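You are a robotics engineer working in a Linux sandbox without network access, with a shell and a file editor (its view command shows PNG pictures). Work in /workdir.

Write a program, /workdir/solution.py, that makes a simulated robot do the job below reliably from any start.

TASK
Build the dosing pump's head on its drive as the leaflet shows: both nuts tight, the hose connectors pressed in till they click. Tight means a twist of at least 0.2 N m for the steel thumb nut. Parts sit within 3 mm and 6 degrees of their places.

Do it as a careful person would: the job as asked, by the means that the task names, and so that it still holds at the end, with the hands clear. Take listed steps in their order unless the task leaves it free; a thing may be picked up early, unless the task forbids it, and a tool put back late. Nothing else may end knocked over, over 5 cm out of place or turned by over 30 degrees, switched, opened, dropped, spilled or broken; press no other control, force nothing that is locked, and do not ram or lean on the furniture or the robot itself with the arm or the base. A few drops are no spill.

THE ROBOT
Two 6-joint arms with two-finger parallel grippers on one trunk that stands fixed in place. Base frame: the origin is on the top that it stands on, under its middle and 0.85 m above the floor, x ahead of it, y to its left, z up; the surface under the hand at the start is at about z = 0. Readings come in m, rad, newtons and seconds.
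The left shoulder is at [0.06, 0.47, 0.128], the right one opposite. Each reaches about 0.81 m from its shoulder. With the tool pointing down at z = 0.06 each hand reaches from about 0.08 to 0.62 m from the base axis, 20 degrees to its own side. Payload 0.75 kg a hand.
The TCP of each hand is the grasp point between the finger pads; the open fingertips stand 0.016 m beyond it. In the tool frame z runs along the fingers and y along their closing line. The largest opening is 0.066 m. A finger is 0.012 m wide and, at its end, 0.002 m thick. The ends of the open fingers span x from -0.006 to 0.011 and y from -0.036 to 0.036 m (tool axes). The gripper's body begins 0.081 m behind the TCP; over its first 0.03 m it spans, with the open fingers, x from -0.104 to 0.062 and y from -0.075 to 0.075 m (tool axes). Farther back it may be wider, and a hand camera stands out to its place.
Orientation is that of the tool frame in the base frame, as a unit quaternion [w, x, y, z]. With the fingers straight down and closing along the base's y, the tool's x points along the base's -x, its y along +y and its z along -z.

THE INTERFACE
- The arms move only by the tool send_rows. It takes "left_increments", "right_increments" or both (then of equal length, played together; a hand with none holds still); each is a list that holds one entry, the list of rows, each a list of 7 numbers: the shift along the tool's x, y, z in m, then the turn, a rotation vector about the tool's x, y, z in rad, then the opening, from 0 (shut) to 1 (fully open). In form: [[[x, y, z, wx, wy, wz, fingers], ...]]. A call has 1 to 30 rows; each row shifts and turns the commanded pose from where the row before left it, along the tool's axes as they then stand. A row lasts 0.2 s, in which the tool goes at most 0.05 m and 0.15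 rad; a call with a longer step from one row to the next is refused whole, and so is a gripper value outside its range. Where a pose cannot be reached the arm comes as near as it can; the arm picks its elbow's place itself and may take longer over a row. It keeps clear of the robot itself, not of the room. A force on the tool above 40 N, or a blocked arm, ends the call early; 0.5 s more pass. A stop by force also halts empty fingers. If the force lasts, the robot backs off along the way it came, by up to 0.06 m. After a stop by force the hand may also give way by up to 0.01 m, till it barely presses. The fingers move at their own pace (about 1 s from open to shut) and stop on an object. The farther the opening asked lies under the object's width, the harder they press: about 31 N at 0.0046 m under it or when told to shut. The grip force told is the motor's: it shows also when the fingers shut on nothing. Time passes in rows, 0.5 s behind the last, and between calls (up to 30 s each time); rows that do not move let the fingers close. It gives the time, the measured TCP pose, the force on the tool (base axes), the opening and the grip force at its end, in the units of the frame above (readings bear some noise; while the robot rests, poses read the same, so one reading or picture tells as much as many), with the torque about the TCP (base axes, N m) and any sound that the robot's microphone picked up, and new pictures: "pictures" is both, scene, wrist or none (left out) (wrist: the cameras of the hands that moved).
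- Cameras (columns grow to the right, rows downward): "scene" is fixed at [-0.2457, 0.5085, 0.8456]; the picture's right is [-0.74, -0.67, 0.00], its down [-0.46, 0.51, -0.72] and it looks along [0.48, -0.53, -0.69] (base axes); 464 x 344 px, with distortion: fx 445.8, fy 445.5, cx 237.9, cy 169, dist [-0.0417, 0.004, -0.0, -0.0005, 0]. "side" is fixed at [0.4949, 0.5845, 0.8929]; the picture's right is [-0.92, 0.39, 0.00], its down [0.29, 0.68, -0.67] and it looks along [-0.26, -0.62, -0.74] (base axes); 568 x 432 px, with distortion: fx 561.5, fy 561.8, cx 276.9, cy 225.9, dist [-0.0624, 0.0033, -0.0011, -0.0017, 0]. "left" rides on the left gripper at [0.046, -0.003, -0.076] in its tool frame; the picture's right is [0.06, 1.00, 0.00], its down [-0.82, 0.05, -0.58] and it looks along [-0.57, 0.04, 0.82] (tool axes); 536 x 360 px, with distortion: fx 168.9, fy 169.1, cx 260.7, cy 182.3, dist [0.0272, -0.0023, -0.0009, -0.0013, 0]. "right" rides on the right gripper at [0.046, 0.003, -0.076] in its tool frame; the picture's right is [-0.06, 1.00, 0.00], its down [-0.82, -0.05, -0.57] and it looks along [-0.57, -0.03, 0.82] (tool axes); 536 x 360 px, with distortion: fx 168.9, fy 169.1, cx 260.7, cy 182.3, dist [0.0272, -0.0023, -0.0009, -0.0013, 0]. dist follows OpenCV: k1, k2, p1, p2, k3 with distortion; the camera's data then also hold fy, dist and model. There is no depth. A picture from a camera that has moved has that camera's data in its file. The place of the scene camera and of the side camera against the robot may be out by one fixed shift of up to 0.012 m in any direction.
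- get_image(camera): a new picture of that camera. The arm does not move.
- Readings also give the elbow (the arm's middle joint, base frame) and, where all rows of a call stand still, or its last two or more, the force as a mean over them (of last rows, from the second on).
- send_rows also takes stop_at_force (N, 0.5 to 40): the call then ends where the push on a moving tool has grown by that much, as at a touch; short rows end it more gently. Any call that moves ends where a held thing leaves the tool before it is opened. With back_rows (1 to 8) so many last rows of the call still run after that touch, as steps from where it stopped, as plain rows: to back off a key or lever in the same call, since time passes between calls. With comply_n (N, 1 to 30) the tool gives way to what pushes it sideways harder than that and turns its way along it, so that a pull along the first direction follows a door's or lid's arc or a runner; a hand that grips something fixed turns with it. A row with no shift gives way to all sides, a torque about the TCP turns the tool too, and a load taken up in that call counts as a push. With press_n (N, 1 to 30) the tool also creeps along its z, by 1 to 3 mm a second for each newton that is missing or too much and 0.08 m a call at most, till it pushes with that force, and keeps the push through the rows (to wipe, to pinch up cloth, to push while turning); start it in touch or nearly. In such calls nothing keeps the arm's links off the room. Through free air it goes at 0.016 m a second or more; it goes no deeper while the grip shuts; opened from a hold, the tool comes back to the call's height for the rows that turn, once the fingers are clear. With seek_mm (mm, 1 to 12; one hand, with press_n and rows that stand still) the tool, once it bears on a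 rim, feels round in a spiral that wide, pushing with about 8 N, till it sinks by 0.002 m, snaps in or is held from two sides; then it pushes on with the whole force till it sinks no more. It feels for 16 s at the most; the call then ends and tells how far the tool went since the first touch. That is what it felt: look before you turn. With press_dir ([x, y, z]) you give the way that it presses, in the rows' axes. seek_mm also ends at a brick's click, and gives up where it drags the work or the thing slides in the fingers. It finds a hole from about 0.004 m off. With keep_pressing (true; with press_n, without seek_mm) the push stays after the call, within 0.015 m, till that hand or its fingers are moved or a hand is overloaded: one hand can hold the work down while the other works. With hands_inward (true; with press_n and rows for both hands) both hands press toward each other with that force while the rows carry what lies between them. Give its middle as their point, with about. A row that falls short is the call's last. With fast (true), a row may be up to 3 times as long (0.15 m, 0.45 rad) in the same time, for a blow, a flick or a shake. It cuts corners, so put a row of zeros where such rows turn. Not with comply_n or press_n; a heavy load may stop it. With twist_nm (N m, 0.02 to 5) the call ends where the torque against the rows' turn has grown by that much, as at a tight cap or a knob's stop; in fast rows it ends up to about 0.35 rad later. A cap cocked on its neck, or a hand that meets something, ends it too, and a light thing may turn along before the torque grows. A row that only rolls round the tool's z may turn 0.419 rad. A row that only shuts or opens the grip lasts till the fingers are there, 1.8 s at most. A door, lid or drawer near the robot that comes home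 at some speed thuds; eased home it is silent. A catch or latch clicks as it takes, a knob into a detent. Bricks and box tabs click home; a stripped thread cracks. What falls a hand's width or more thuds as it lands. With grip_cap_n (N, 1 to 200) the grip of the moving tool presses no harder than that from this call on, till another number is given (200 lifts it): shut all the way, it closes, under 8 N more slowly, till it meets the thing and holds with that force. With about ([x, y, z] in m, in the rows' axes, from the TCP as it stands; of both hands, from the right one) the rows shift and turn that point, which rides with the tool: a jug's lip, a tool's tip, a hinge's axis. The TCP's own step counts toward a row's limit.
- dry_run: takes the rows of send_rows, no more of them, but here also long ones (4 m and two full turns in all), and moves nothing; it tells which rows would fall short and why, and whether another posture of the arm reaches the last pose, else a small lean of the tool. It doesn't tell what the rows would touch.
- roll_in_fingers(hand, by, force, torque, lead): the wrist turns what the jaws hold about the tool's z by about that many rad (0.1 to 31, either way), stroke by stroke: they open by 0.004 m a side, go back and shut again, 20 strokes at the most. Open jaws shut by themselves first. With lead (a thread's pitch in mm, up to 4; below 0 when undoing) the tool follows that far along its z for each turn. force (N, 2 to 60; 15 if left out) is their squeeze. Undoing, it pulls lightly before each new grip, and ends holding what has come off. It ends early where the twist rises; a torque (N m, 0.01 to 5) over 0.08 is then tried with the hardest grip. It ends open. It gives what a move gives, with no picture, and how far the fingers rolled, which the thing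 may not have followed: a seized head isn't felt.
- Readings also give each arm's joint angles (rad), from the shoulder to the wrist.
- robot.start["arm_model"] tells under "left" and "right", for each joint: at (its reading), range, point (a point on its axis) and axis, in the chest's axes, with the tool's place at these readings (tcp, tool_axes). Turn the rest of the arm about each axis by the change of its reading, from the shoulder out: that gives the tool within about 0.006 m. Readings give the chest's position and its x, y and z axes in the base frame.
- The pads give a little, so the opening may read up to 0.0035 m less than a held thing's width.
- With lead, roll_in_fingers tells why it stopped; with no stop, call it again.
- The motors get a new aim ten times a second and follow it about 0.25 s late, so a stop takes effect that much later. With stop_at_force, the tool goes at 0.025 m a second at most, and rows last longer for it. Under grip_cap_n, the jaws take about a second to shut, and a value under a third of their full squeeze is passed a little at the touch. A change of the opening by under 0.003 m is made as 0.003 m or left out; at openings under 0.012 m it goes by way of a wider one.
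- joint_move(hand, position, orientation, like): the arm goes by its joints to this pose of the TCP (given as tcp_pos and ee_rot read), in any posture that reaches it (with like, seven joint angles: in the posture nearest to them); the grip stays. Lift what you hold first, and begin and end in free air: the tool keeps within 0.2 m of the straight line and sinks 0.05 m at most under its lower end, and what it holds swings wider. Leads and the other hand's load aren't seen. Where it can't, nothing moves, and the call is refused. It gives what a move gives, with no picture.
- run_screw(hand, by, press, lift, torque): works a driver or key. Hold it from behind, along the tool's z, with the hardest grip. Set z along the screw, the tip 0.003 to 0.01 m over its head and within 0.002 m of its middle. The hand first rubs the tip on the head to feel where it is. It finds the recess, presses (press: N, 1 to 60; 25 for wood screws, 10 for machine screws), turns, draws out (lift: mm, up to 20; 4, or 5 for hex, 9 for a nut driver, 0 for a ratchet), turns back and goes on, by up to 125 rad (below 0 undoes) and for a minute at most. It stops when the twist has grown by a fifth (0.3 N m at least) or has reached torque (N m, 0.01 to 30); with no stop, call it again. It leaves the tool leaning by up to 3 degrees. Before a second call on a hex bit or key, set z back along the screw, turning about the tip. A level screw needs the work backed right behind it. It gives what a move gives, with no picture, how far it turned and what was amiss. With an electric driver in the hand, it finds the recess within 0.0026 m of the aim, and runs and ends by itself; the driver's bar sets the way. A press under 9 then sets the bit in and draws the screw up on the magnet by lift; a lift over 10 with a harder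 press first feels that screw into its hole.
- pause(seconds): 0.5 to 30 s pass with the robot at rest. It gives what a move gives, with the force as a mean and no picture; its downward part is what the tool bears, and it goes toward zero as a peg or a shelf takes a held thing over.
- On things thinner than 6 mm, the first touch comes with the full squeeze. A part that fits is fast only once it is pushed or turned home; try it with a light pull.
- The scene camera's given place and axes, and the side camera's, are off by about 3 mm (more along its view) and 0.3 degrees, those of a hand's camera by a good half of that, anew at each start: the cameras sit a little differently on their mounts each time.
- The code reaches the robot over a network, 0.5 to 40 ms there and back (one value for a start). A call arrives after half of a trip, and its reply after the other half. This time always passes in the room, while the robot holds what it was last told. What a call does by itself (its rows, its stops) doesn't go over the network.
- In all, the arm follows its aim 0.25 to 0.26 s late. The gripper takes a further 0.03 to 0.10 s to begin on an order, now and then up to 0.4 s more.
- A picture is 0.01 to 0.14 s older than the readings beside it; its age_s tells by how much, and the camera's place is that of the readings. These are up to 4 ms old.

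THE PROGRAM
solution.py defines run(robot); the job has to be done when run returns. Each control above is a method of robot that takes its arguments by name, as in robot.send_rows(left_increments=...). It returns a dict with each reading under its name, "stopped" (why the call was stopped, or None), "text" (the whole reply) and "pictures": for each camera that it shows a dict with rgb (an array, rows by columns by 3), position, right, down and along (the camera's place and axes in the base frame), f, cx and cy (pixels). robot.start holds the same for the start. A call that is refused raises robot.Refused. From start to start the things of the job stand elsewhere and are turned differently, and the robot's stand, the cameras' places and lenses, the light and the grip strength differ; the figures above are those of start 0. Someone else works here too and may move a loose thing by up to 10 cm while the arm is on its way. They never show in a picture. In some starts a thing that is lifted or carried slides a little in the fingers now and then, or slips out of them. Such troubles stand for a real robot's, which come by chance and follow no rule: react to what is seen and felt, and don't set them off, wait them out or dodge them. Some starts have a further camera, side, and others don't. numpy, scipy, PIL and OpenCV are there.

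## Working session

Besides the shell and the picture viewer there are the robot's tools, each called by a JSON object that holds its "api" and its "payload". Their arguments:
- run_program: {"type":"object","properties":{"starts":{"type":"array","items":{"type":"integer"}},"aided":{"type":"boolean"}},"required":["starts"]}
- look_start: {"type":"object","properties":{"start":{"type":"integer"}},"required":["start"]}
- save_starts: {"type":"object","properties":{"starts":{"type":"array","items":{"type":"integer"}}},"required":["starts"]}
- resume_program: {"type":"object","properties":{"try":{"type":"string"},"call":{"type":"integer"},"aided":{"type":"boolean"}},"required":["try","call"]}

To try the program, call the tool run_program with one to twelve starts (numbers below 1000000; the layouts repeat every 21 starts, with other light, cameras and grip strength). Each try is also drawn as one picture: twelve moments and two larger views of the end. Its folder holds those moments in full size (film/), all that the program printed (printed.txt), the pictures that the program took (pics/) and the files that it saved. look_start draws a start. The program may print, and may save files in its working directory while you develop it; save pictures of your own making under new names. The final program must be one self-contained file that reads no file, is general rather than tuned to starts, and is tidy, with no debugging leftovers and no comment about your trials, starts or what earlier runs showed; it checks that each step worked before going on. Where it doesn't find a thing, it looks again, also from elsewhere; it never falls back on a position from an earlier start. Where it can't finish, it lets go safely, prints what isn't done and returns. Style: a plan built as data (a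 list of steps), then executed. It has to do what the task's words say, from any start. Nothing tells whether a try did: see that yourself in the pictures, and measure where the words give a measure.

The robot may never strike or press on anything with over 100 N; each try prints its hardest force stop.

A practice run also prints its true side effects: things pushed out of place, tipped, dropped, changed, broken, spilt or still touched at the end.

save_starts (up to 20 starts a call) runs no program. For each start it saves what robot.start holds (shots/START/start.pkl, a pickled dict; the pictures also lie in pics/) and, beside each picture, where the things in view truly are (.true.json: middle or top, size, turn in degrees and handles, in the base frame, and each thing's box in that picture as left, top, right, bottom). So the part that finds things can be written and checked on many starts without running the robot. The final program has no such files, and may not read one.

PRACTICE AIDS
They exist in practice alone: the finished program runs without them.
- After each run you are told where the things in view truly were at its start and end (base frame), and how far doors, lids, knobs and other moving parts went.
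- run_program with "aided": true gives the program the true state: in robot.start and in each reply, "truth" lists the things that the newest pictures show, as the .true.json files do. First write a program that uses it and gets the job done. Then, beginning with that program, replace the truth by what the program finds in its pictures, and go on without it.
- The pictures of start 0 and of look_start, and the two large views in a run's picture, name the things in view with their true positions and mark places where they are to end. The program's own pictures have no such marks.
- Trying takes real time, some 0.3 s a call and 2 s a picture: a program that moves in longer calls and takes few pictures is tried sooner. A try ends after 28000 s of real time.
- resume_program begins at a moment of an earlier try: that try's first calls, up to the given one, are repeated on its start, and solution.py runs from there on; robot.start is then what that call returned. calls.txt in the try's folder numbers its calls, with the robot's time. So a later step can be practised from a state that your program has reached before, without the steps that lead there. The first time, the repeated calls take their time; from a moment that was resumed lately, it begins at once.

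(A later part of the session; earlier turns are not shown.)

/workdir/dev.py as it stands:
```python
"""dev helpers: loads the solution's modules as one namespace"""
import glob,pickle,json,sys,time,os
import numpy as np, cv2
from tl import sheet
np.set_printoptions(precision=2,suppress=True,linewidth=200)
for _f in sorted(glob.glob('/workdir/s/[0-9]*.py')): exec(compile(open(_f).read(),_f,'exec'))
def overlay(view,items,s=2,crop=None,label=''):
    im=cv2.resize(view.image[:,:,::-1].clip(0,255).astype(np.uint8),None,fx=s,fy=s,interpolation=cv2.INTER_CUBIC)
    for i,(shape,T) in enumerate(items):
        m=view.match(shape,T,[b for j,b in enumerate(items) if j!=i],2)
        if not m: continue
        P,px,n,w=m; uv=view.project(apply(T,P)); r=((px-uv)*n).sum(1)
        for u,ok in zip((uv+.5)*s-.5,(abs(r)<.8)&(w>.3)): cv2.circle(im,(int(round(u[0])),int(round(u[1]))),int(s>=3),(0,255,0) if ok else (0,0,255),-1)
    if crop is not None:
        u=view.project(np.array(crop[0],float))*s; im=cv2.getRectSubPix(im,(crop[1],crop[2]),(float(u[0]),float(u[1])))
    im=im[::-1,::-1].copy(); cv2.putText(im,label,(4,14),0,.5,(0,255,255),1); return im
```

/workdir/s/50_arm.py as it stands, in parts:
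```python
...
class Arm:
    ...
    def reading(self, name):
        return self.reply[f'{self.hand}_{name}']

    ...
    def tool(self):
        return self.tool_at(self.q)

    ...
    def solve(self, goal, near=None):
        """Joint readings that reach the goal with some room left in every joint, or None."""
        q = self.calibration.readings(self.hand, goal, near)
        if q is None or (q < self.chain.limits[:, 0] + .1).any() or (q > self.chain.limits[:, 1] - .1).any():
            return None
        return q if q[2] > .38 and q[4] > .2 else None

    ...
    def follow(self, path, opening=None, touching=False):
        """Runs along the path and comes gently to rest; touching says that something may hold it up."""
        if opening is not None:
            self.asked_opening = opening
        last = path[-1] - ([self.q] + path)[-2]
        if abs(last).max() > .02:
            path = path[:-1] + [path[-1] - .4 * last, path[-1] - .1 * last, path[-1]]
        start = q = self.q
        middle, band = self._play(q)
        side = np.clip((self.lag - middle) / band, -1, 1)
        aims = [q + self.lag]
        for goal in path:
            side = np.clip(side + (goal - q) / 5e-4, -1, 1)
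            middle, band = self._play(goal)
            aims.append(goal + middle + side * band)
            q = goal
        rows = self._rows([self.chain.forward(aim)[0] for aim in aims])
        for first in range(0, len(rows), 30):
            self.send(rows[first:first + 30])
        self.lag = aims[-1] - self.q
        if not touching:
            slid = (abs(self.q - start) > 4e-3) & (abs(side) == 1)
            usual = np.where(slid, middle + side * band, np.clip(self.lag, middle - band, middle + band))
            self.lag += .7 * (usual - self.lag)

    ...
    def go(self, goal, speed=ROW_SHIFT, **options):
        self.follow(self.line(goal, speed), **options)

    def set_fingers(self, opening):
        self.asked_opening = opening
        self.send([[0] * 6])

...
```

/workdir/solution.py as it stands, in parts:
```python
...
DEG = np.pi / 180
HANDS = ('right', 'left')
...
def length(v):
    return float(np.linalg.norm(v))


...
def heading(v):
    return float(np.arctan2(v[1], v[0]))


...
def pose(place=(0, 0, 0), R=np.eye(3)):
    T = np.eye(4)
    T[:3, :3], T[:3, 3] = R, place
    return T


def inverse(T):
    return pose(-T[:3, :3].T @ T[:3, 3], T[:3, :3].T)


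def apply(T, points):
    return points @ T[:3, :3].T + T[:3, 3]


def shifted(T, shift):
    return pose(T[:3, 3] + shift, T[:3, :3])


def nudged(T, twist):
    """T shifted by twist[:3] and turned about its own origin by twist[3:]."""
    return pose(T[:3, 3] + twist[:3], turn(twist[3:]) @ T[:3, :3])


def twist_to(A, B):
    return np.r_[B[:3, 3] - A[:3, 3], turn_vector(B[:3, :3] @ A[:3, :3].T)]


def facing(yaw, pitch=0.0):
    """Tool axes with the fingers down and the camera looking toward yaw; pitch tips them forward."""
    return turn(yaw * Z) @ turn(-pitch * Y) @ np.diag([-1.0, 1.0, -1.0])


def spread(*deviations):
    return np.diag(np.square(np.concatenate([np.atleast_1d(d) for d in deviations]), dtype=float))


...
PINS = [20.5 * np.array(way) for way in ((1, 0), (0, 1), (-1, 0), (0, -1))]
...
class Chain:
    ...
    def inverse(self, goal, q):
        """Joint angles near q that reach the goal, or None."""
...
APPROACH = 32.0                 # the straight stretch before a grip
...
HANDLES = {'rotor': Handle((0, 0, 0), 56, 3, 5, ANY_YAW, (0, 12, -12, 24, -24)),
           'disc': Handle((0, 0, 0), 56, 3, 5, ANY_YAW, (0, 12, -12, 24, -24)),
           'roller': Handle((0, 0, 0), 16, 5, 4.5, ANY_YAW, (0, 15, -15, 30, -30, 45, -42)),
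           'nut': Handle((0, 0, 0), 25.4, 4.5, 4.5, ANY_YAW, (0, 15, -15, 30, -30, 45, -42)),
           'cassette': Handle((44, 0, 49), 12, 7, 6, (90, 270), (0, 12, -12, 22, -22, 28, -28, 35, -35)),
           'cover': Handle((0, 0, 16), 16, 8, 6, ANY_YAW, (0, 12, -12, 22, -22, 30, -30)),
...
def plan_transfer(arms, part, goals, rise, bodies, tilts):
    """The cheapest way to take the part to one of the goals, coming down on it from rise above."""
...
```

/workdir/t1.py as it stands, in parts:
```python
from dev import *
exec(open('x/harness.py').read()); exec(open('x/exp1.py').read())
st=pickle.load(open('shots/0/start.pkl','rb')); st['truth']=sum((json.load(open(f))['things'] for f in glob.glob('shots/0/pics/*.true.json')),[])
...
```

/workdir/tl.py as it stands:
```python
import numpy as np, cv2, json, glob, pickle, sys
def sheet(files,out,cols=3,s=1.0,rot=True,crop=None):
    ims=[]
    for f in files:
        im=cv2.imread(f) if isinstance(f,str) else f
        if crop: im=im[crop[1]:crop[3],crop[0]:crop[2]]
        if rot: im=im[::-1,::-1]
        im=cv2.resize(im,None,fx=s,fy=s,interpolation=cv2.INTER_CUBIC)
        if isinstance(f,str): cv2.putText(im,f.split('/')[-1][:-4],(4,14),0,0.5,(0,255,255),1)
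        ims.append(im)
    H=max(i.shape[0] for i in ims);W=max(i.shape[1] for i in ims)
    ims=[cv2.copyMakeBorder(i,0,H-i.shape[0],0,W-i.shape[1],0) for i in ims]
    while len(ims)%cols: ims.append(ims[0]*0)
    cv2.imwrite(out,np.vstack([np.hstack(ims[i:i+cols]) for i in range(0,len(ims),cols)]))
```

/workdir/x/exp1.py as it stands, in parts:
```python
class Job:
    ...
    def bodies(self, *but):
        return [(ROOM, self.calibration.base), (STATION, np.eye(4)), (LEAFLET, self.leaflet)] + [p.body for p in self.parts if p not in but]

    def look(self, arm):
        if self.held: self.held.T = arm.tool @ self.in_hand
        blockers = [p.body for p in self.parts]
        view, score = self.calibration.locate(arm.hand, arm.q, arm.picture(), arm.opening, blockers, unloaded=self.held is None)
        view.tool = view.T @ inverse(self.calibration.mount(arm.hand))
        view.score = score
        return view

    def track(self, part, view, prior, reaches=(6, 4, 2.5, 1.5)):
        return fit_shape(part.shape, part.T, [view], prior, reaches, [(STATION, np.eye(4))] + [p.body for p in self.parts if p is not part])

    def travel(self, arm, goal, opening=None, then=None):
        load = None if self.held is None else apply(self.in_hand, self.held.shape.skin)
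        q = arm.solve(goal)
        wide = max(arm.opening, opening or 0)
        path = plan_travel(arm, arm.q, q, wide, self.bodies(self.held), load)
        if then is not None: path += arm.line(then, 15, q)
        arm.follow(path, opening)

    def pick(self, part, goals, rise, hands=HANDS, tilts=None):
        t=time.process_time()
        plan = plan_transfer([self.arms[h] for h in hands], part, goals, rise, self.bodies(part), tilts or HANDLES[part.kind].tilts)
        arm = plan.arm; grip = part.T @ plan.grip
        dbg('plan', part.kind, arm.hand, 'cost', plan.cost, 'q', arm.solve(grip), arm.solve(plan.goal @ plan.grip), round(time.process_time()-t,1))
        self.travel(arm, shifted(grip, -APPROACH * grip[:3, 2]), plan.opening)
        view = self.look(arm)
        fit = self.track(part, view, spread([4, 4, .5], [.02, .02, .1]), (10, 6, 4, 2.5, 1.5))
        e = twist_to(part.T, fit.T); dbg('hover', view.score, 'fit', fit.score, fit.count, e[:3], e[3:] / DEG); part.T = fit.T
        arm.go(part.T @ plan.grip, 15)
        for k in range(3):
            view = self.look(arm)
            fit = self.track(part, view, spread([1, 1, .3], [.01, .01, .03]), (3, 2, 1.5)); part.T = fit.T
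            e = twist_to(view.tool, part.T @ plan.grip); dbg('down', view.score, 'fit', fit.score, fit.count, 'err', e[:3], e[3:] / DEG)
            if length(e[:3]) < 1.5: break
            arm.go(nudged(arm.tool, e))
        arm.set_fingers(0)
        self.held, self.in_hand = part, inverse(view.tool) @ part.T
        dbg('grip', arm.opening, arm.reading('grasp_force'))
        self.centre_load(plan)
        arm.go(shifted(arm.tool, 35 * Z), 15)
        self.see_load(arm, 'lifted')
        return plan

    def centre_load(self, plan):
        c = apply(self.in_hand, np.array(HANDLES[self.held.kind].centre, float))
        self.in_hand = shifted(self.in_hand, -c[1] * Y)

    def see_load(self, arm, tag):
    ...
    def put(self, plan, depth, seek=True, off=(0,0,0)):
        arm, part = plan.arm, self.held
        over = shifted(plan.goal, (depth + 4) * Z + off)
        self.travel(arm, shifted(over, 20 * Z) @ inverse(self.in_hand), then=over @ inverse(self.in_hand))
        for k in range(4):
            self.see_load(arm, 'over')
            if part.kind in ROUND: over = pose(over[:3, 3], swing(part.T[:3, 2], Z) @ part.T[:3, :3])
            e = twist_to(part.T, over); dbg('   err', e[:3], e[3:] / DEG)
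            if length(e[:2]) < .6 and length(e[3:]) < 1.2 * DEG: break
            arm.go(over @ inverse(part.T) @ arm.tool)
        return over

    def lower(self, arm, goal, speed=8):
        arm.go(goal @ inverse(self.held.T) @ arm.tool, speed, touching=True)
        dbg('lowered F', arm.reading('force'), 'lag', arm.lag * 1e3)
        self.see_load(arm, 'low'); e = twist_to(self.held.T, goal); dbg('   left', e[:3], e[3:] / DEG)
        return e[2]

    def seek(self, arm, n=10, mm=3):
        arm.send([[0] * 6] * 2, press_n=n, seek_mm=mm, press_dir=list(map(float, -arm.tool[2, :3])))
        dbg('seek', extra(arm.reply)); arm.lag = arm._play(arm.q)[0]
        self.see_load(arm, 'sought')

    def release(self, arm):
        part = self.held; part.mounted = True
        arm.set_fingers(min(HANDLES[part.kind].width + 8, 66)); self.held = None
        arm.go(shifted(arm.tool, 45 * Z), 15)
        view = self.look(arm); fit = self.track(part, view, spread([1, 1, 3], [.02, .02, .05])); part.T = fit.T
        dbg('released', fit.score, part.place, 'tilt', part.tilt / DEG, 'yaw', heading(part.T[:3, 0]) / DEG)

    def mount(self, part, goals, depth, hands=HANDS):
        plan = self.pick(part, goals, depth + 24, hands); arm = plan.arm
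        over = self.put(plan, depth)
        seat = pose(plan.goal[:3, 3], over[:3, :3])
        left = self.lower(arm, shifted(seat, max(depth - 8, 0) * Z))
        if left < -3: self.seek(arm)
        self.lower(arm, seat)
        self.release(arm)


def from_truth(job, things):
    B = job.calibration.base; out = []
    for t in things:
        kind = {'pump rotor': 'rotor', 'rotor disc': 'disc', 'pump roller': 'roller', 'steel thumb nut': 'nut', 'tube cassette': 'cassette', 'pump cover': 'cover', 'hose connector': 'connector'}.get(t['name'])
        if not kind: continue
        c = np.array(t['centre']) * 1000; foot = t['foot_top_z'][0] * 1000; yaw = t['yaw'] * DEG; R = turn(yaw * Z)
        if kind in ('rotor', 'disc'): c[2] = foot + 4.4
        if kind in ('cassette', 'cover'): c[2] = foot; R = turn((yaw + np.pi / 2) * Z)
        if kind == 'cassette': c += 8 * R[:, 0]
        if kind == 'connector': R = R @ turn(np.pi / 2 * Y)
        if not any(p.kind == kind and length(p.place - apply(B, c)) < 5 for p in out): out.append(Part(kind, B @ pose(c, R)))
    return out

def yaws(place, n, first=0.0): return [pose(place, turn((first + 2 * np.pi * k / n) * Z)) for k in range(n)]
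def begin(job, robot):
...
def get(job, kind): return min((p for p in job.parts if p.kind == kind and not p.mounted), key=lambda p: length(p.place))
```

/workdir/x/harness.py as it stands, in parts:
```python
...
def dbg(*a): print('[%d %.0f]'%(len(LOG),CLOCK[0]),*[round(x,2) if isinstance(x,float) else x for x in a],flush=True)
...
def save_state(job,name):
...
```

{"api": "run_program", "payload": {"starts": [0,7], "aided": true}}

```text
start 0: the program ran to its end; ended at 51 s after 56 calls; force stops 0; side effects: none; picture: runs/008_start0/film.png
truly, at the start (base frame, m): pump drive middle [0.323, -0.087, 0.067], turned -90.0 degrees; pump rotor middle [0.369, -0.229, 0.025], turned -45.0 degrees; pump roller middle [0.301, 0.029, 0.017], turned -4.0 degrees; pump roller middle [0.385, 0.016, 0.017], turned -99.0 degrees; pump roller middle [0.487, -0.305, 0.009], turned 10.0 degrees; pump roller middle [0.488, -0.27, 0.009], turned -25.0 degrees; rotor disc middle [0.391, -0.339, 0.013], turned 145.0 degrees; tube cassette middle [0.355, 0.113, 0.038], turned -90.0 degrees; pump cover middle [0.177, 0.149, 0.021], turned 30.0 degrees; steel thumb nut middle [0.199, 0.011, 0.016], turned -22.0 degrees; hose connector middle [0.274, -0.198, 0.015], turned -74.0 degrees; steel thumb nut middle [0.282, -0.273, 0.016], turned -180.0 degrees; hose connector middle [0.265, -0.463, 0.007], turned 175.0 degrees; water bottle cap middle [0.52, 0.49, 0.164], turned -85.0 degrees; small beaker middle [0.39, 0.495, 0.034], turned -120.0 degrees; lab beaker middle [0.38, 0.39, 0.048], turned -70.0 degrees
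truly, at the end (base frame, m): pump drive middle [0.323, -0.087, 0.067], turned -90.0 degrees; pump rotor middle [0.328, -0.087, 0.088], turned 0.0 degrees; pump roller middle [0.301, 0.029, 0.017], turned -4.0 degrees; pump roller middle [0.348, -0.087, 0.089], turned 17.0 degrees; pump roller middle [0.487, -0.305, 0.009], turned 10.0 degrees; pump roller middle [0.488, -0.27, 0.009], turned -25.0 degrees; rotor disc middle [0.391, -0.339, 0.013], turned 145.0 degrees; tube cassette middle [0.355, 0.113, 0.038], turned -90.0 degrees; pump cover middle [0.177, 0.149, 0.021], turned 30.0 degrees; steel thumb nut middle [0.199, 0.011, 0.016], turned -22.0 degrees; hose connector middle [0.274, -0.198, 0.015], turned -74.0 degrees; steel thumb nut middle [0.282, -0.273, 0.016], turned -180.0 degrees; hose connector middle [0.265, -0.463, 0.007], turned 175.0 degrees; pump kit board middle [0.308, -0.087, 0.01], turned -90.0 degrees; pump leaflet middle [0.558, -0.024, 0.133], turned -90.0 degrees; lab beaker middle [0.38, 0.39, 0.048], turned -70.0 degrees
[-0.03 -0.1   0.  ]
[32 33] down 0.0 fit 0.81 40 err [-1.29  0.02 -1.69] [ 0.03  0.32 -0.2 ]
[34 34] down 1.0 fit 0.88 41 err [-0.81  0.4  -1.82] [-0.25  0.29  0.13]
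[36 35] down 0.96 fit 0.92 45 err [-0.04 -0.49 -3.96] [-0.38  0.18 -0.01]
[38 37] grip 14.8 31.3
[40 38] lifted st 1.0 fit 0.13 34 slip [ 0.47 -0.    0.11] [-0.01 -0.37  0.  ] vis-read [ 0.59 -0.31  0.6 ] at [ 55.82 101.12  44.66] tilt 0.55
[42 43] over st 0.89 fit 0.24 34 slip [0.16 0.01 0.04] [-0.01 -0.18  0.  ] vis-read [-0.01 -0.28  0.15] at [ 21.17  -1.97 116.22] tilt 0.69
[42 43]    err [-1.2   1.43  1.28] [-0.02 -0.69  0.  ]
[44 44] over st 0.89 fit 0.24 35 slip [ 0.55 -0.08  0.07] [ 0.05 -0.58  0.  ] vis-read [-0.04 -0.91 -0.07] at [ 21.06  -1.26 118.06] tilt 0.41
[44 44]    err [-1.08  0.72 -0.56] [ 0.15 -0.38 -0.  ]
[46 44] over st 0.91 fit 0.25 35 slip [ 0.17  0.   -0.01] [-0.07 -0.47 -0.  ] vis-read [-0.06 -0.51  0.5 ] at [ 21.13  -0.33 118.41] tilt 0.3
[46 44]    err [-1.16 -0.21 -0.91] [-0.06 -0.29 -0.  ]
[48 45] over st 0.9 fit 0.24 34 slip [ 0.09  0.03 -0.04] [-0.06  0.05 -0.  ] vis-read [-0.72 -0.42 -0.54] at [ 20.76  -0.68 117.86] tilt 0.19
[48 45]    err [-0.78  0.14 -0.36] [-0.03 -0.19 -0.  ]
[50 48] lowered F [4.0, 4.1, 8.7] lag [ 4.54 -3.67  5.61 -2.43 -5.4   2.83]
[51 48] low st 0.87 fit 0.22 36 slip [-0.13 -0.01 -0.05] [-0.06 -0.47 -0.  ] vis-read [ 0.07 -1.01  0.  ] at [ 20.66  -0.64 107.56] tilt 0.37
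[51 48]    left [-0.68  0.1  -2.06] [-0.28  0.24  0.18]
[52 49] lowered F [-1.7, -2.5, 22.4] lag [  4.71  22.04  13.54  -0.04 -17.25  -4.83]
[53 49] low st 0.86 fit 0.3 34 slip [1.19 0.08 0.24] [ 0.09 -1.18  0.02] vis-read [ 0.23 -0.72  0.36] at [ 22.92   0.85 105.43] tilt 1.45
[53 49]    left [ -2.94  -1.39 -17.13] [-1.44 -0.19  0.07]
[56 51] released 0.64 [ 22.88   0.48 105.17] tilt 1.43 yaw -0.46
Traceback (most recent call last):
  File "solution.py", line 1043, in run
    try: main(r)
         ~~~~^^^
  File "solution.py", line 1186, in main
    p = apply(rotor.T, np.r_[pin, 0]); job.mount(get(job, 'roller'), yaws((*p[:2], 88.3), 24), 25.2, ['right'])
                                       ~~~~~~~~~^^^^^^^^^^^^^^^^^^^^^^^^^^^^^^^^^^^^^^^^^^^^^^^^^^^^^^^^^^^^^^^
  File "solution.py", line 1147, in mount
    plan = self.pick(part, goals, depth + 24, hands); arm = plan.arm
  File "solution.py", line 1082, in pick
    arm = plan.arm; grip = part.T @ plan.grip
          ^^^^^^^^
AttributeError: 'NoneType' object has no attribute 'arm'
real 145 in calls 139 pictures 25 30

start 7: the program ran to its end; ended at 72 s after 51 calls; force stops 1, the hardest at 41 N; side effects: none; picture: runs/008_start7/film.png
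truly, at the start (base frame, m): pump drive middle [0.325, -0.09, 0.067], turned -90.0 degrees; pump rotor middle [0.386, -0.246, 0.025], turned -1.0 degrees; pump roller middle [0.476, -0.337, 0.009], turned -118.0 degrees; pump roller middle [0.359, 0.015, 0.017], turned -149.0 degrees; pump roller middle [0.474, -0.275, 0.009], turned -141.0 degrees; pump roller middle [0.306, -0.277, 0.017], turned 102.0 degrees; rotor disc middle [0.404, -0.33, 0.013], turned -3.0 degrees; tube cassette middle [0.377, 0.154, 0.038], turned 153.0 degrees; pump cover middle [0.201, 0.197, 0.021], turned -59.0 degrees; steel thumb nut middle [0.212, -0.202, 0.016], turned 86.0 degrees; hose connector middle [0.202, -0.068, 0.015], turned 106.0 degrees; steel thumb nut middle [0.191, -0.464, 0.008], turned -32.0 degrees; hose connector middle [0.352, -0.382, 0.015], turned -64.0 degrees; water bottle cap middle [0.52, 0.49, 0.164], turned -85.0 degrees; small beaker middle [0.39, 0.495, 0.034], turned -120.0 degrees; lab beaker middle [0.38, 0.39, 0.048], turned -70.0 degrees
truly, at the end (base frame, m): pump drive middle [0.325, -0.09, 0.067], turned -90.0 degrees; pump rotor middle [0.33, -0.09, 0.088], turned -2.0 degrees; pump roller middle [0.476, -0.337, 0.009], turned -118.0 degrees; pump roller middle [0.269, 0.055, 0.017], turned -165.0 degrees; pump roller middle [0.474, -0.275, 0.009], turned -141.0 degrees; pump roller middle [0.306, -0.277, 0.017], turned 102.0 degrees; rotor disc middle [0.404, -0.33, 0.013], turned -3.0 degrees; tube cassette middle [0.377, 0.154, 0.038], turned 153.0 degrees; pump cover middle [0.201, 0.197, 0.021], turned -59.0 degrees; steel thumb nut middle [0.212, -0.202, 0.016], turned 86.0 degrees; hose connector middle [0.202, -0.068, 0.015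], turned 106.0 degrees; steel thumb nut middle [0.191, -0.464, 0.008], turned -32.0 degrees; hose connector middle [0.352, -0.382, 0.015], turned -64.0 degrees; pump kit board middle [0.31, -0.09, 0.01], turned -90.0 degrees; pump leaflet middle [0.586, -0.026, 0.133], turned -88.0 degrees; lab beaker middle [0.38, 0.39, 0.048], turned -70.0 degrees
1 fit 0.01 42 err [-1.04  0.58  0.37] [ 0.15  0.22 -0.08]
[37 40] grip 0.0 25.6
[39 42] lifted st 0.73 fit 0.01 5 slip [ 0.01 -0.    0.  ] [0.   0.01 0.  ] vis-read [ 0.06 -0.69  0.19] at [ 31.25 104.65  54.46] tilt 0.23
[42 51] over st 0.96 fit 0.03 5 slip [ 0.09 -0.    0.01] [0.   0.05 0.  ] vis-read [-1.2  -0.92  0.45] at [ 18.99   0.73 116.68] tilt 0.3
[42 51]    err [ 1.47 -0.87  0.82] [ 0.22 -0.21  0.  ]
[44 52] over st 0.94 fit 0.24 5 slip [0.34 0.03 0.06] [-0.04  0.17  0.  ] vis-read [-0.99 -0.52  0.7 ] at [ 19.93  -0.08 117.58] tilt 0.42
[44 52]    err [ 0.53 -0.05 -0.08] [0.1  0.41 0.  ]
[45 53] lowered F [1.2, 1.3, 7.5] lag [ 1.43 -4.12 11.32  0.37 -6.96 -0.78]
[46 53] low st 0.87 fit 0.32 5 slip [-0.37 -0.02 -0.07] [ 0.03 -0.19 -0.  ] vis-read [-1.14 -0.7   0.73] at [ 22.8    0.49 109.3 ] tilt 0.54
[46 53]    left [-2.34 -0.63 -3.8 ] [-0.51 -0.16  0.07]
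[47 70] seek the right tool went since the first touch: [-0.0005, -0.0013, 0.0003]
[48 70] sought st 0.86 fit 0.35 5 slip [-0. -0.  0.] [ 0.   -0.01 -0.  ] vis-read [-1.23 -0.69  0.4 ] at [ 22.48  -0.63 109.52] tilt 1.51
[49 71] lowered F [3.4, 0.5, 39.6] lag [  2.81  26.58  18.94   8.77 -21.03   0.85]
[50 71] low st 0.86 fit 0.33 4 slip [-0.49 -0.02 -0.09] [ 0.02 -0.25 -0.  ] vis-read [-1.4  -0.47  0.25] at [ 22.93   0.92 109.01] tilt 1.8
[50 71]    left [ -2.47  -1.05 -20.71] [-1.16  1.37 -0.41]
Traceback (most recent call last):
  File "solution.py", line 1043, in run
    try: main(r)
         ~~~~^^^
  File "solution.py", line 1186, in main
    p = apply(rotor.T, np.r_[pin, 0]); job.mount(get(job, 'roller'), yaws((*p[:2], 88.3), 24), 25.2, ['right'])
                                       ~~~~~~~~~^^^^^^^^^^^^^^^^^^^^^^^^^^^^^^^^^^^^^^^^^^^^^^^^^^^^^^^^^^^^^^^
  File "solution.py", line 1153, in mount
    self.release(arm)
    ~~~~~~~~~~~~^^^^^
  File "solution.py", line 1141, in release
    arm.set_fingers(min(HANDLES[part.kind].width + 8, 66)); self.held = None
    ~~~~~~~~~~~~~~~^^^^^^^^^^^^^^^^^^^^^^^^^^^^^^^^^^^^^^^
  File "solution.py", line 795, in set_fingers
    self.send([[0] * 6])
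    ~~~~~~~~~^^^^^^^^^^^
  File "solution.py", line 788, in send
    raise Failed(f'the {self.hand} arm was stopped ({self.reply["stopped"] or "out of reach"})')
<run_path>.Failed: the right arm was stopped (stopped in row 1 (right hand): the force on the tool passed its limit at 41 N (the readings are from after the stop); the commanded pose is now the measured one)
real 218 in calls 212 pictures 23 27
```

```bash
cd /workdir; cat >> dev.py <<'E'
def load(run):
    st,L=pickle.load(open(glob.glob(f'/workdir/runs/{run}*/log.pkl')[0] if not os.path.exists(run) else run,'rb'))
    for l in L:
        for p in l[2].get('pictures',{}).values(): p['rgb']=cv2.imdecode(p['rgb'],1)
    return st,L
def pics(run,idx,crop=(170,130,370,290),s=2.6,cols=3,out='v/a.png'):
    st,L=load(run); ims=[]
    for i in idx:
        while not L[i-1][2].get('pictures'): i-=1
        im=list(L[i-1][2]['pictures'].values())[0]['rgb'][::-1,::-1,::-1]
        if crop: im=im[crop[1]:crop[3],crop[0]:crop[2]]
        im=cv2.resize(im,None,fx=s,fy=s,interpolation=cv2.INTER_CUBIC); cv2.putText(im,str(i),(4,14),0,.5,(0,255,255),1); ims.append(im)
    sheet(ims,out,cols,1,rot=False)
E
head -32 runs/008_start0/printed.txt | cut -c1-190; python -c "
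from dev import *
pics('008_start0',[16,20,36,40,48,53])"
```

```text
[2 3] survey 0.86
[4 5] survey 0.73
[6 7] survey 0.85
[8 10] survey 0.83
[8 10] shaft 0.9 30 2.48
[8 10] plan rotor right cost 2.84 q [ 0.65  0.3   1.87  0.03  0.98 -0.11] [ 0.95  0.44  1.42  0.03  1.3  -0.6 ] 1.5
[10 13] hover 0.89 fit 0.79 96 [ 0.32 -0.61 -0.09] [-0.15  0.21  0.86]
[12 15] down 0.92 fit 0.76 98 err [-0.52 -1.11 -0.44] [-0.5  -0.03 -0.52]
[13 16] grip 54.4 31.2
[15 18] lifted st 0.9 fit 0.69 87 slip [-1.03  0.1  -0.15] [ 0.02 -1.39  0.55] vis-read [ 0.23 -0.02  0.11] at [  42.12 -142.12   46.04] tilt 0.39
[17 22] over st 0.84 fit 0.64 89 slip [-0.32 -0.22  0.48] [-0.85  0.42  0.56] vis-read [-0.7   0.26  0.53] at [ -1.34   1.26 118.24] tilt 0.46
[17 22]    err [ 1.34 -1.26 -0.84] [ 0.1  -0.45  0.55]
[19 22] over st 0.82 fit 0.65 91 slip [-0.11  0.04  0.1 ] [-0.03  0.09 -0.27] vis-read [-1.32  0.28  0.43] at [ -0.44  -0.61 116.85] tilt 0.27
[19 22]    err [0.44 0.61 0.55] [ 0.26 -0.07 -0.33]
[21 23] over st 0.82 fit 0.65 92 slip [-0.04  0.02  0.03] [-0.03  0.11  0.04] vis-read [-0.69  0.25  0.7 ] at [  0.03   0.23 117.42] tilt 0.12
[21 23]    err [-0.03 -0.23 -0.02] [-0.08 -0.09  0.39]
[22 24] lowered F [1.1, 1.5, 2.4] lag [ 1.6  -2.63  1.26 -5.34 -5.12 -2.  ]
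[23 24] low st 0.82 fit 0.67 89 slip [ 0.04  0.02 -0.05] [ 0.02 -0.15 -0.17] vis-read [-0.64 -0.14  0.31] at [ -0.33   0.06 106.43] tilt 0.32
[23 24]    left [ 0.33 -0.06 -1.03] [-0.32  0.   -0.28]
[24 26] lowered F [0.8, 1.7, 2.9] lag [ 2.46 -3.21  2.46  2.4  -7.42  4.11]
[25 26] low st 0.72 fit 0.63 64 slip [ 0.07 -0.06 -0.09] [ 0.05 -0.34  0.36] vis-read [-1.35  0.27  0.81] at [-0.13  0.08 77.45] tilt 0.24
[25 26]    left [ 0.13 -0.08 -2.05] [-0.11  0.21  0.18]
[28 28] released 0.7 [-0.52 -0.49 75.33] tilt 0.3 yaw -0.14
[28 28] == state rotor call 28
[28 28] plan roller right cost 7.71 q [ 0.97  1.02  0.56  0.03  1.57 -0.42] [ 0.91  0.46  1.35  0.03  1.35 -2.2 ] 0.8
[30 32] hover 0.99 fit 0.99 45 [-0.28 -0.29  0.01] [-0.03 -0.1   0.  ]
[32 33] down 0.0 fit 0.81 40 err [-1.29  0.02 -1.69] [ 0.03  0.32 -0.2 ]
[34 34] down 1.0 fit 0.88 41 err [-0.81  0.4  -1.82] [-0.25  0.29  0.13]
[36 35] down 0.96 fit 0.92 45 err [-0.04 -0.49 -3.96] [-0.38  0.18 -0.01]
[38 37] grip 14.8 31.3
[40 38] lifted st 1.0 fit 0.13 34 slip [ 0.47 -0.    0.11] [-0.01 -0.37  0.  ] vis-read [ 0.59 -0.31  0.6 ] at [ 55.82 101.12  44.66] tilt 0.55
[42 43] over st 0.89 fit 0.24 34 slip [0.16 0.01 0.04] [-0.01 -0.18  0.  ] vis-read [-0.01 -0.28  0.15] at [ 21.17  -1.97 116.22] tilt 0.69
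```

View /workdir/v/a.png

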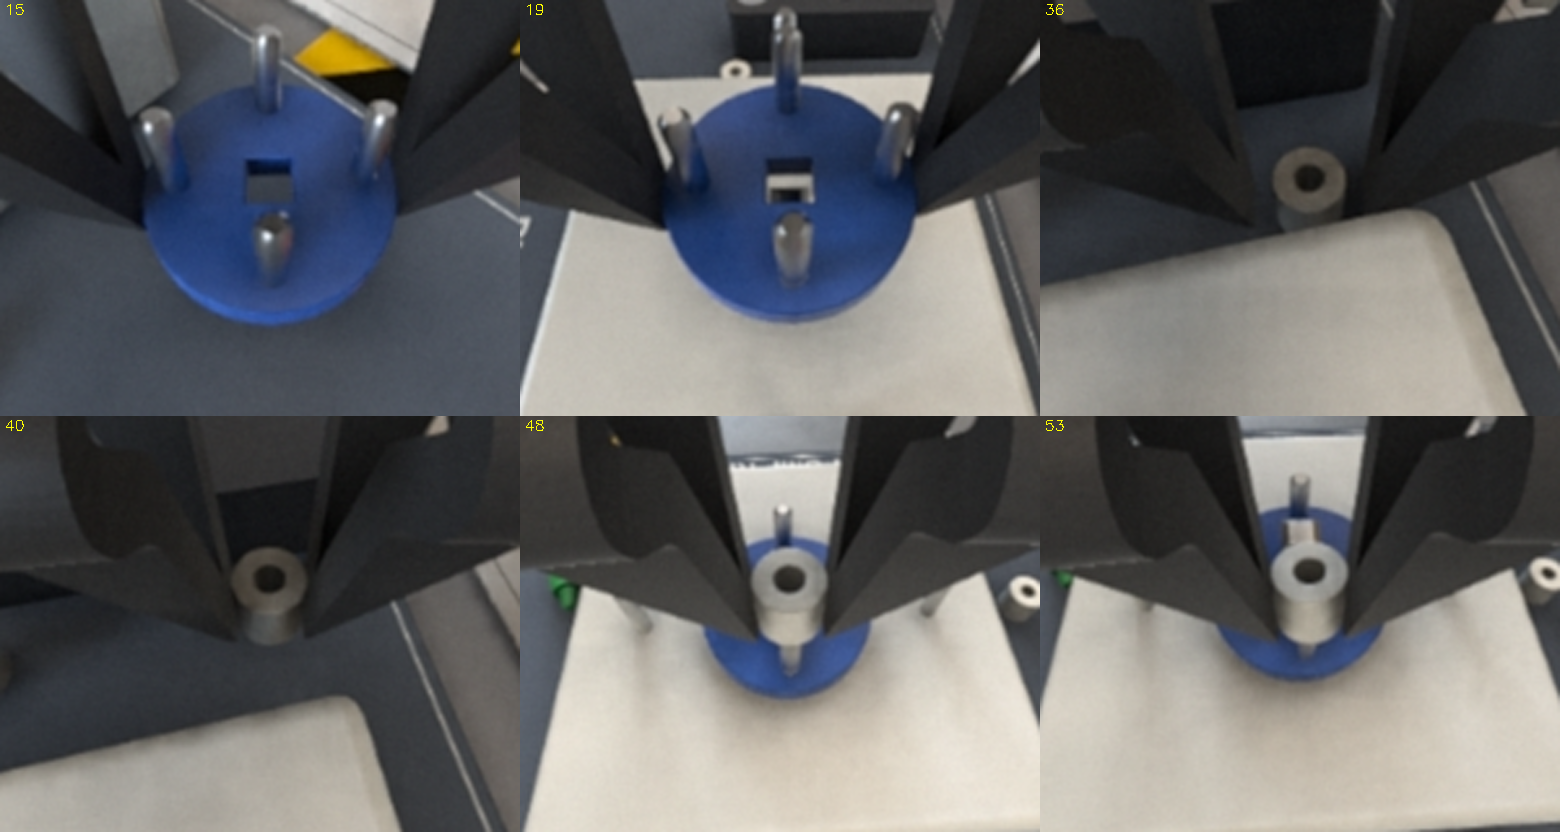

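```bash
cd /workdir; python - <<'E'
from dev import *
for r in ('008_start0','008_start7'):
    st,L=load(r); c=0; o=[]
    for n,k,rep,t in L:
        if n=='send_rows': o.append('%d:%.1f/%.1f'%(len(list(k.values())[0][0]),rep['clock']-c,t))
        else: o.append('p%.1f'%t)
        c=rep.get('clock',c)
    print(' '.join(o))
print(L[1][2].keys(), L[1][2]['text'][:300])
E
ls -l --time-style=full-iso runs/008*/ | cut -c30-; nproc; uptime
```

```text
13:3.2/5.8 p1.4 7:2.2/3.6 p1.8 7:2.0/3.8 p1.2 7:2.1/4.0 p1.3 8:3.8/6.9 p1.5 5:1.6/3.3 p1.1 1:1.5/5.6 5:1.5/4.4 p1.0 14:3.6/8.6 p2.0 1:0.8/1.9 p1.1 1:0.8/2.0 p1.1 2:1.0/1.8 p1.1 6:1.8/5.5 p1.1 1:1.0/3.1 5:1.5/3.1 p1.0 9:3.4/5.1 p1.0 5:1.6/2.6 p1.4 1:0.8/1.3 p1.0 1:0.8/1.4 p1.0 1:0.8/1.4 1:0.9/2.8 5:1.5/3.3 p0.9 19:4.6/9.4 p1.5 1:1.0/2.2 p0.9 1:0.7/1.7 p1.0 1:0.9/1.6 p0.9 1:0.7/1.2 4:1.4/3.3 p1.0 3:1.2/4.3 p1.4 1:1.0/3.1 5:1.5/1.6 p1.0
13:3.2/6.3 p1.4 7:2.2/3.7 p1.7 7:2.1/4.2 p1.2 7:2.1/4.3 p1.4 8:4.1/6.6 p1.6 5:1.6/2.5 p1.1 1:0.8/1.7 p1.0 1:1.6/5.2 5:1.5/4.4 p1.6 12:3.2/7.2 p1.1 1:0.8/1.7 p1.0 2:1.0/2.1 p1.0 4:1.4/6.0 p1.6 1:1.0/3.0 5:1.6/2.7 p1.1 26:7.3/15.7 p1.4 5:1.6/3.5 p0.9 1:0.8/1.2 p0.9 1:0.8/1.5 p0.9 1:1.2/1.8 5:1.6/1.9 p1.2 30:7.1/9.7 11:2.8/4.3 p1.0 1:0.9/1.2 p0.9 2:1.0/1.9 p0.9 2:16.8/71.8 p1.4 3:1.2/5.1 p1.0 1:0.9/3.8
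dict_keys(['stopped', 'text', 'taken', 'truth', 'pictures']) taken


103 1970-01-01 00:00:00.000000000 +0000 calls.txt
096 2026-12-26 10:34:24.965891956 +0000 film
656 1970-01-01 00:00:00.000000000 +0000 film.png
617 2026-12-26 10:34:12.989891518 +0000 log.pkl
096 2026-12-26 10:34:12.096931358 +0000 pics
425 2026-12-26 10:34:12.989891518 +0000 printed.txt
579 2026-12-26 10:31:47.234833523 +0000 solution.py
042 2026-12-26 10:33:11.149889258 +0000 state_rotor.pkl



003 1970-01-01 00:00:00.000000000 +0000 calls.txt
096 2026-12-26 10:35:52.937895171 +0000 film
287 1970-01-01 00:00:00.000000000 +0000 film.png
888 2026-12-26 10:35:27.101894227 +0000 log.pkl
096 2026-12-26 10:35:23.217174729 +0000 pics
462 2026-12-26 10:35:27.101894227 +0000 printed.txt
579 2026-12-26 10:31:48.209447155 +0000 solution.py
613 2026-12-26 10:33:10.508208499 +0000 state_rotor.pkl
2
 10:36:42 up 58 min,  0 users,  load average: 0.13, 0.09, 0.04
```

```bash
cd /workdir
python - <<'E'
s=open('s/50_arm.py').read()
s=s.replace("""            path = path[:-1] + [path[-1] - .4 * last, path[-1] - .1 * last, path[-1]]
""","""            path = path[:-1] + [path[-1] - .4 * last, path[-1] - .1 * last, path[-1]]
        else:
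            path = path + path[-1:]
""")
open('s/50_arm.py','w').write(s)
s=open('x/exp1.py').read()
a=s.index("    def pick("); b=s.index("    def centre_load")
s=s[:a]+'''    def retruth(self, part):
        new = [p for p in from_truth(self, things(self.robot.get_image(camera='scene'))) if p.kind == part.kind and all(length(p.place - o.place) > 12 for o in self.parts if o is not part)]
        if new: part.T = min(new, key=lambda p: length(p.place - part.place)).T
        dbg('retruth', len(new), part.place)

    def pick(self, part, goals, rise, hands=HANDS, tilts=None):
        for attempt in range(3):
            t=time.process_time()
            plan = plan_transfer([self.arms[h] for h in hands], part, goals, rise, self.bodies(part), tilts or HANDLES[part.kind].tilts)
            arm = plan.arm; grip = part.T @ plan.grip
            dbg('plan', part.kind, arm.hand, 'cost', plan.cost, 'q', arm.solve(grip), arm.solve(plan.goal @ plan.grip), round(time.process_time()-t,1))
            self.travel(arm, shifted(grip, -APPROACH * grip[:3, 2]), plan.opening)
            view = self.look(arm)
            fit = self.track(part, view, spread([4, 4, .5], [.02, .02, .1]), (10, 6, 4, 2.5, 1.5))
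            e = twist_to(part.T, fit.T); dbg('hover', view.score, 'fit', fit.score, fit.count, e[:3], e[3:] / DEG)
            if fit.score > .4: break
            self.retruth(part)
        part.T = fit.T
        arm.go(part.T @ plan.grip, 15)
        for k in range(4):
            view = self.look(arm)
            fit = self.track(part, view, spread([1, 1, .3], [.01, .01, .03]), (3, 2, 1.5)); part.T = fit.T
            e = twist_to(view.tool, part.T @ plan.grip); dbg('down', view.score, 'fit', fit.score, fit.count, 'err', e[:3], e[3:] / DEG, 'vis-read', twist_to(arm.tool, view.tool)[:3])
            if length(e[:3]) < 1.6 or k == 3: break
            arm.go(nudged(arm.tool, e))
        arm.set_fingers(0)
        self.held, self.in_hand = part, inverse(view.tool) @ part.T
        dbg('grip', arm.opening, arm.reading('grasp_force'))
        self.centre_load(plan)
        arm.go(shifted(arm.tool, 30 * Z), 15)
        self.see_load(arm, 'lifted')
        return plan

'''+s[b:]
a=s.index("    def mount("); b=s.index("def from_truth")
s=s[:a]+'''    def mount(self, part, goals, depth, hands=HANDS, enter=7, release=True, tilts=None):
        plan = self.pick(part, goals, depth + 24, hands, tilts); arm = plan.arm
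        over = self.put(plan, depth)
        seat = pose(plan.goal[:3, 3], over[:3, :3])
        for k in range(3):
            left = self.lower(arm, shifted(seat, (depth - enter) * Z), 6)
            if left > -enter + 2.5 or not release: break
            arm.go(over @ inverse(part.T) @ arm.tool); self.see_load(arm, 'again')
        else: self.seek(arm)
        if not release: return arm, seat
        for k in range(2):
            if self.lower(arm, seat, 10) > -3: break
        self.release(arm)

def things(r):
    t = r['truth']; return t['things'] if isinstance(t, dict) else t


'''+s[b:]
s=s.replace("if length(e[:2]) < .6 and length(e[3:]) < 1.2 * DEG: break","if length(e[:2]) < .8 and length(e[3:]) < 1.5 * DEG or k == 3: break")
open('x/exp1.py','w').write(s)
E
cat > x/m1.py <<'E'
def main(robot):
    job = Job(robot); shaft = begin(job, robot)
    rotor = get(job, 'rotor'); job.mount(rotor, yaws((0, 0, 75.4), 4, 0), 38, ['right']); save_state(job, 'rotor')
    for pin in PINS:
        p = apply(rotor.T, np.r_[pin, 0]); job.mount(get(job, 'roller'), yaws((*p[:2], 88.3), 24), 25.2, ['right'])
    save_state(job, 'rollers')
    job.mount(get(job, 'disc'), yaws((0, 0, 101.2), 4, heading(rotor.T[:3, 0])), 12.2, ['right'], enter=9); save_state(job, 'disc')
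    cal = job.calibration; park = {'right': cal.base @ pose((300, -330, 220), facing(0)), 'left': cal.base @ pose((300, 250, 220), facing(0))}
    for kind, goals, depth in (('cassette', yaws((0, 0, 70), 1), 56), ('cover', yaws((0, 0, 109), 2), 17)):
        part = get(job, kind); plan = plan_transfer(list(job.arms.values()), part, goals, depth + 24, job.bodies(part), HANDLES[kind].tilts)
        for h in HANDS:
            if h != plan.arm.hand and length(job.arms[h].tool[:3, 3] - park[h][:3, 3]) > 30: job.travel(job.arms[h], park[h])
        job.mount(part, goals, depth, [plan.arm.hand]); save_state(job, kind)
    job.travel(job.arms['left'], park['left'])
    nut = get(job, 'nut'); arm, seat = job.mount(nut, yaws((0, -49, 121), 24), 13, ['right'], enter=3, release=False, tilts=(0,)); save_state(job, 'nut')
E
cat s/[0-9]*.py x/harness.py x/exp1.py x/m1.py > solution.py
```

```text
(no output)
```

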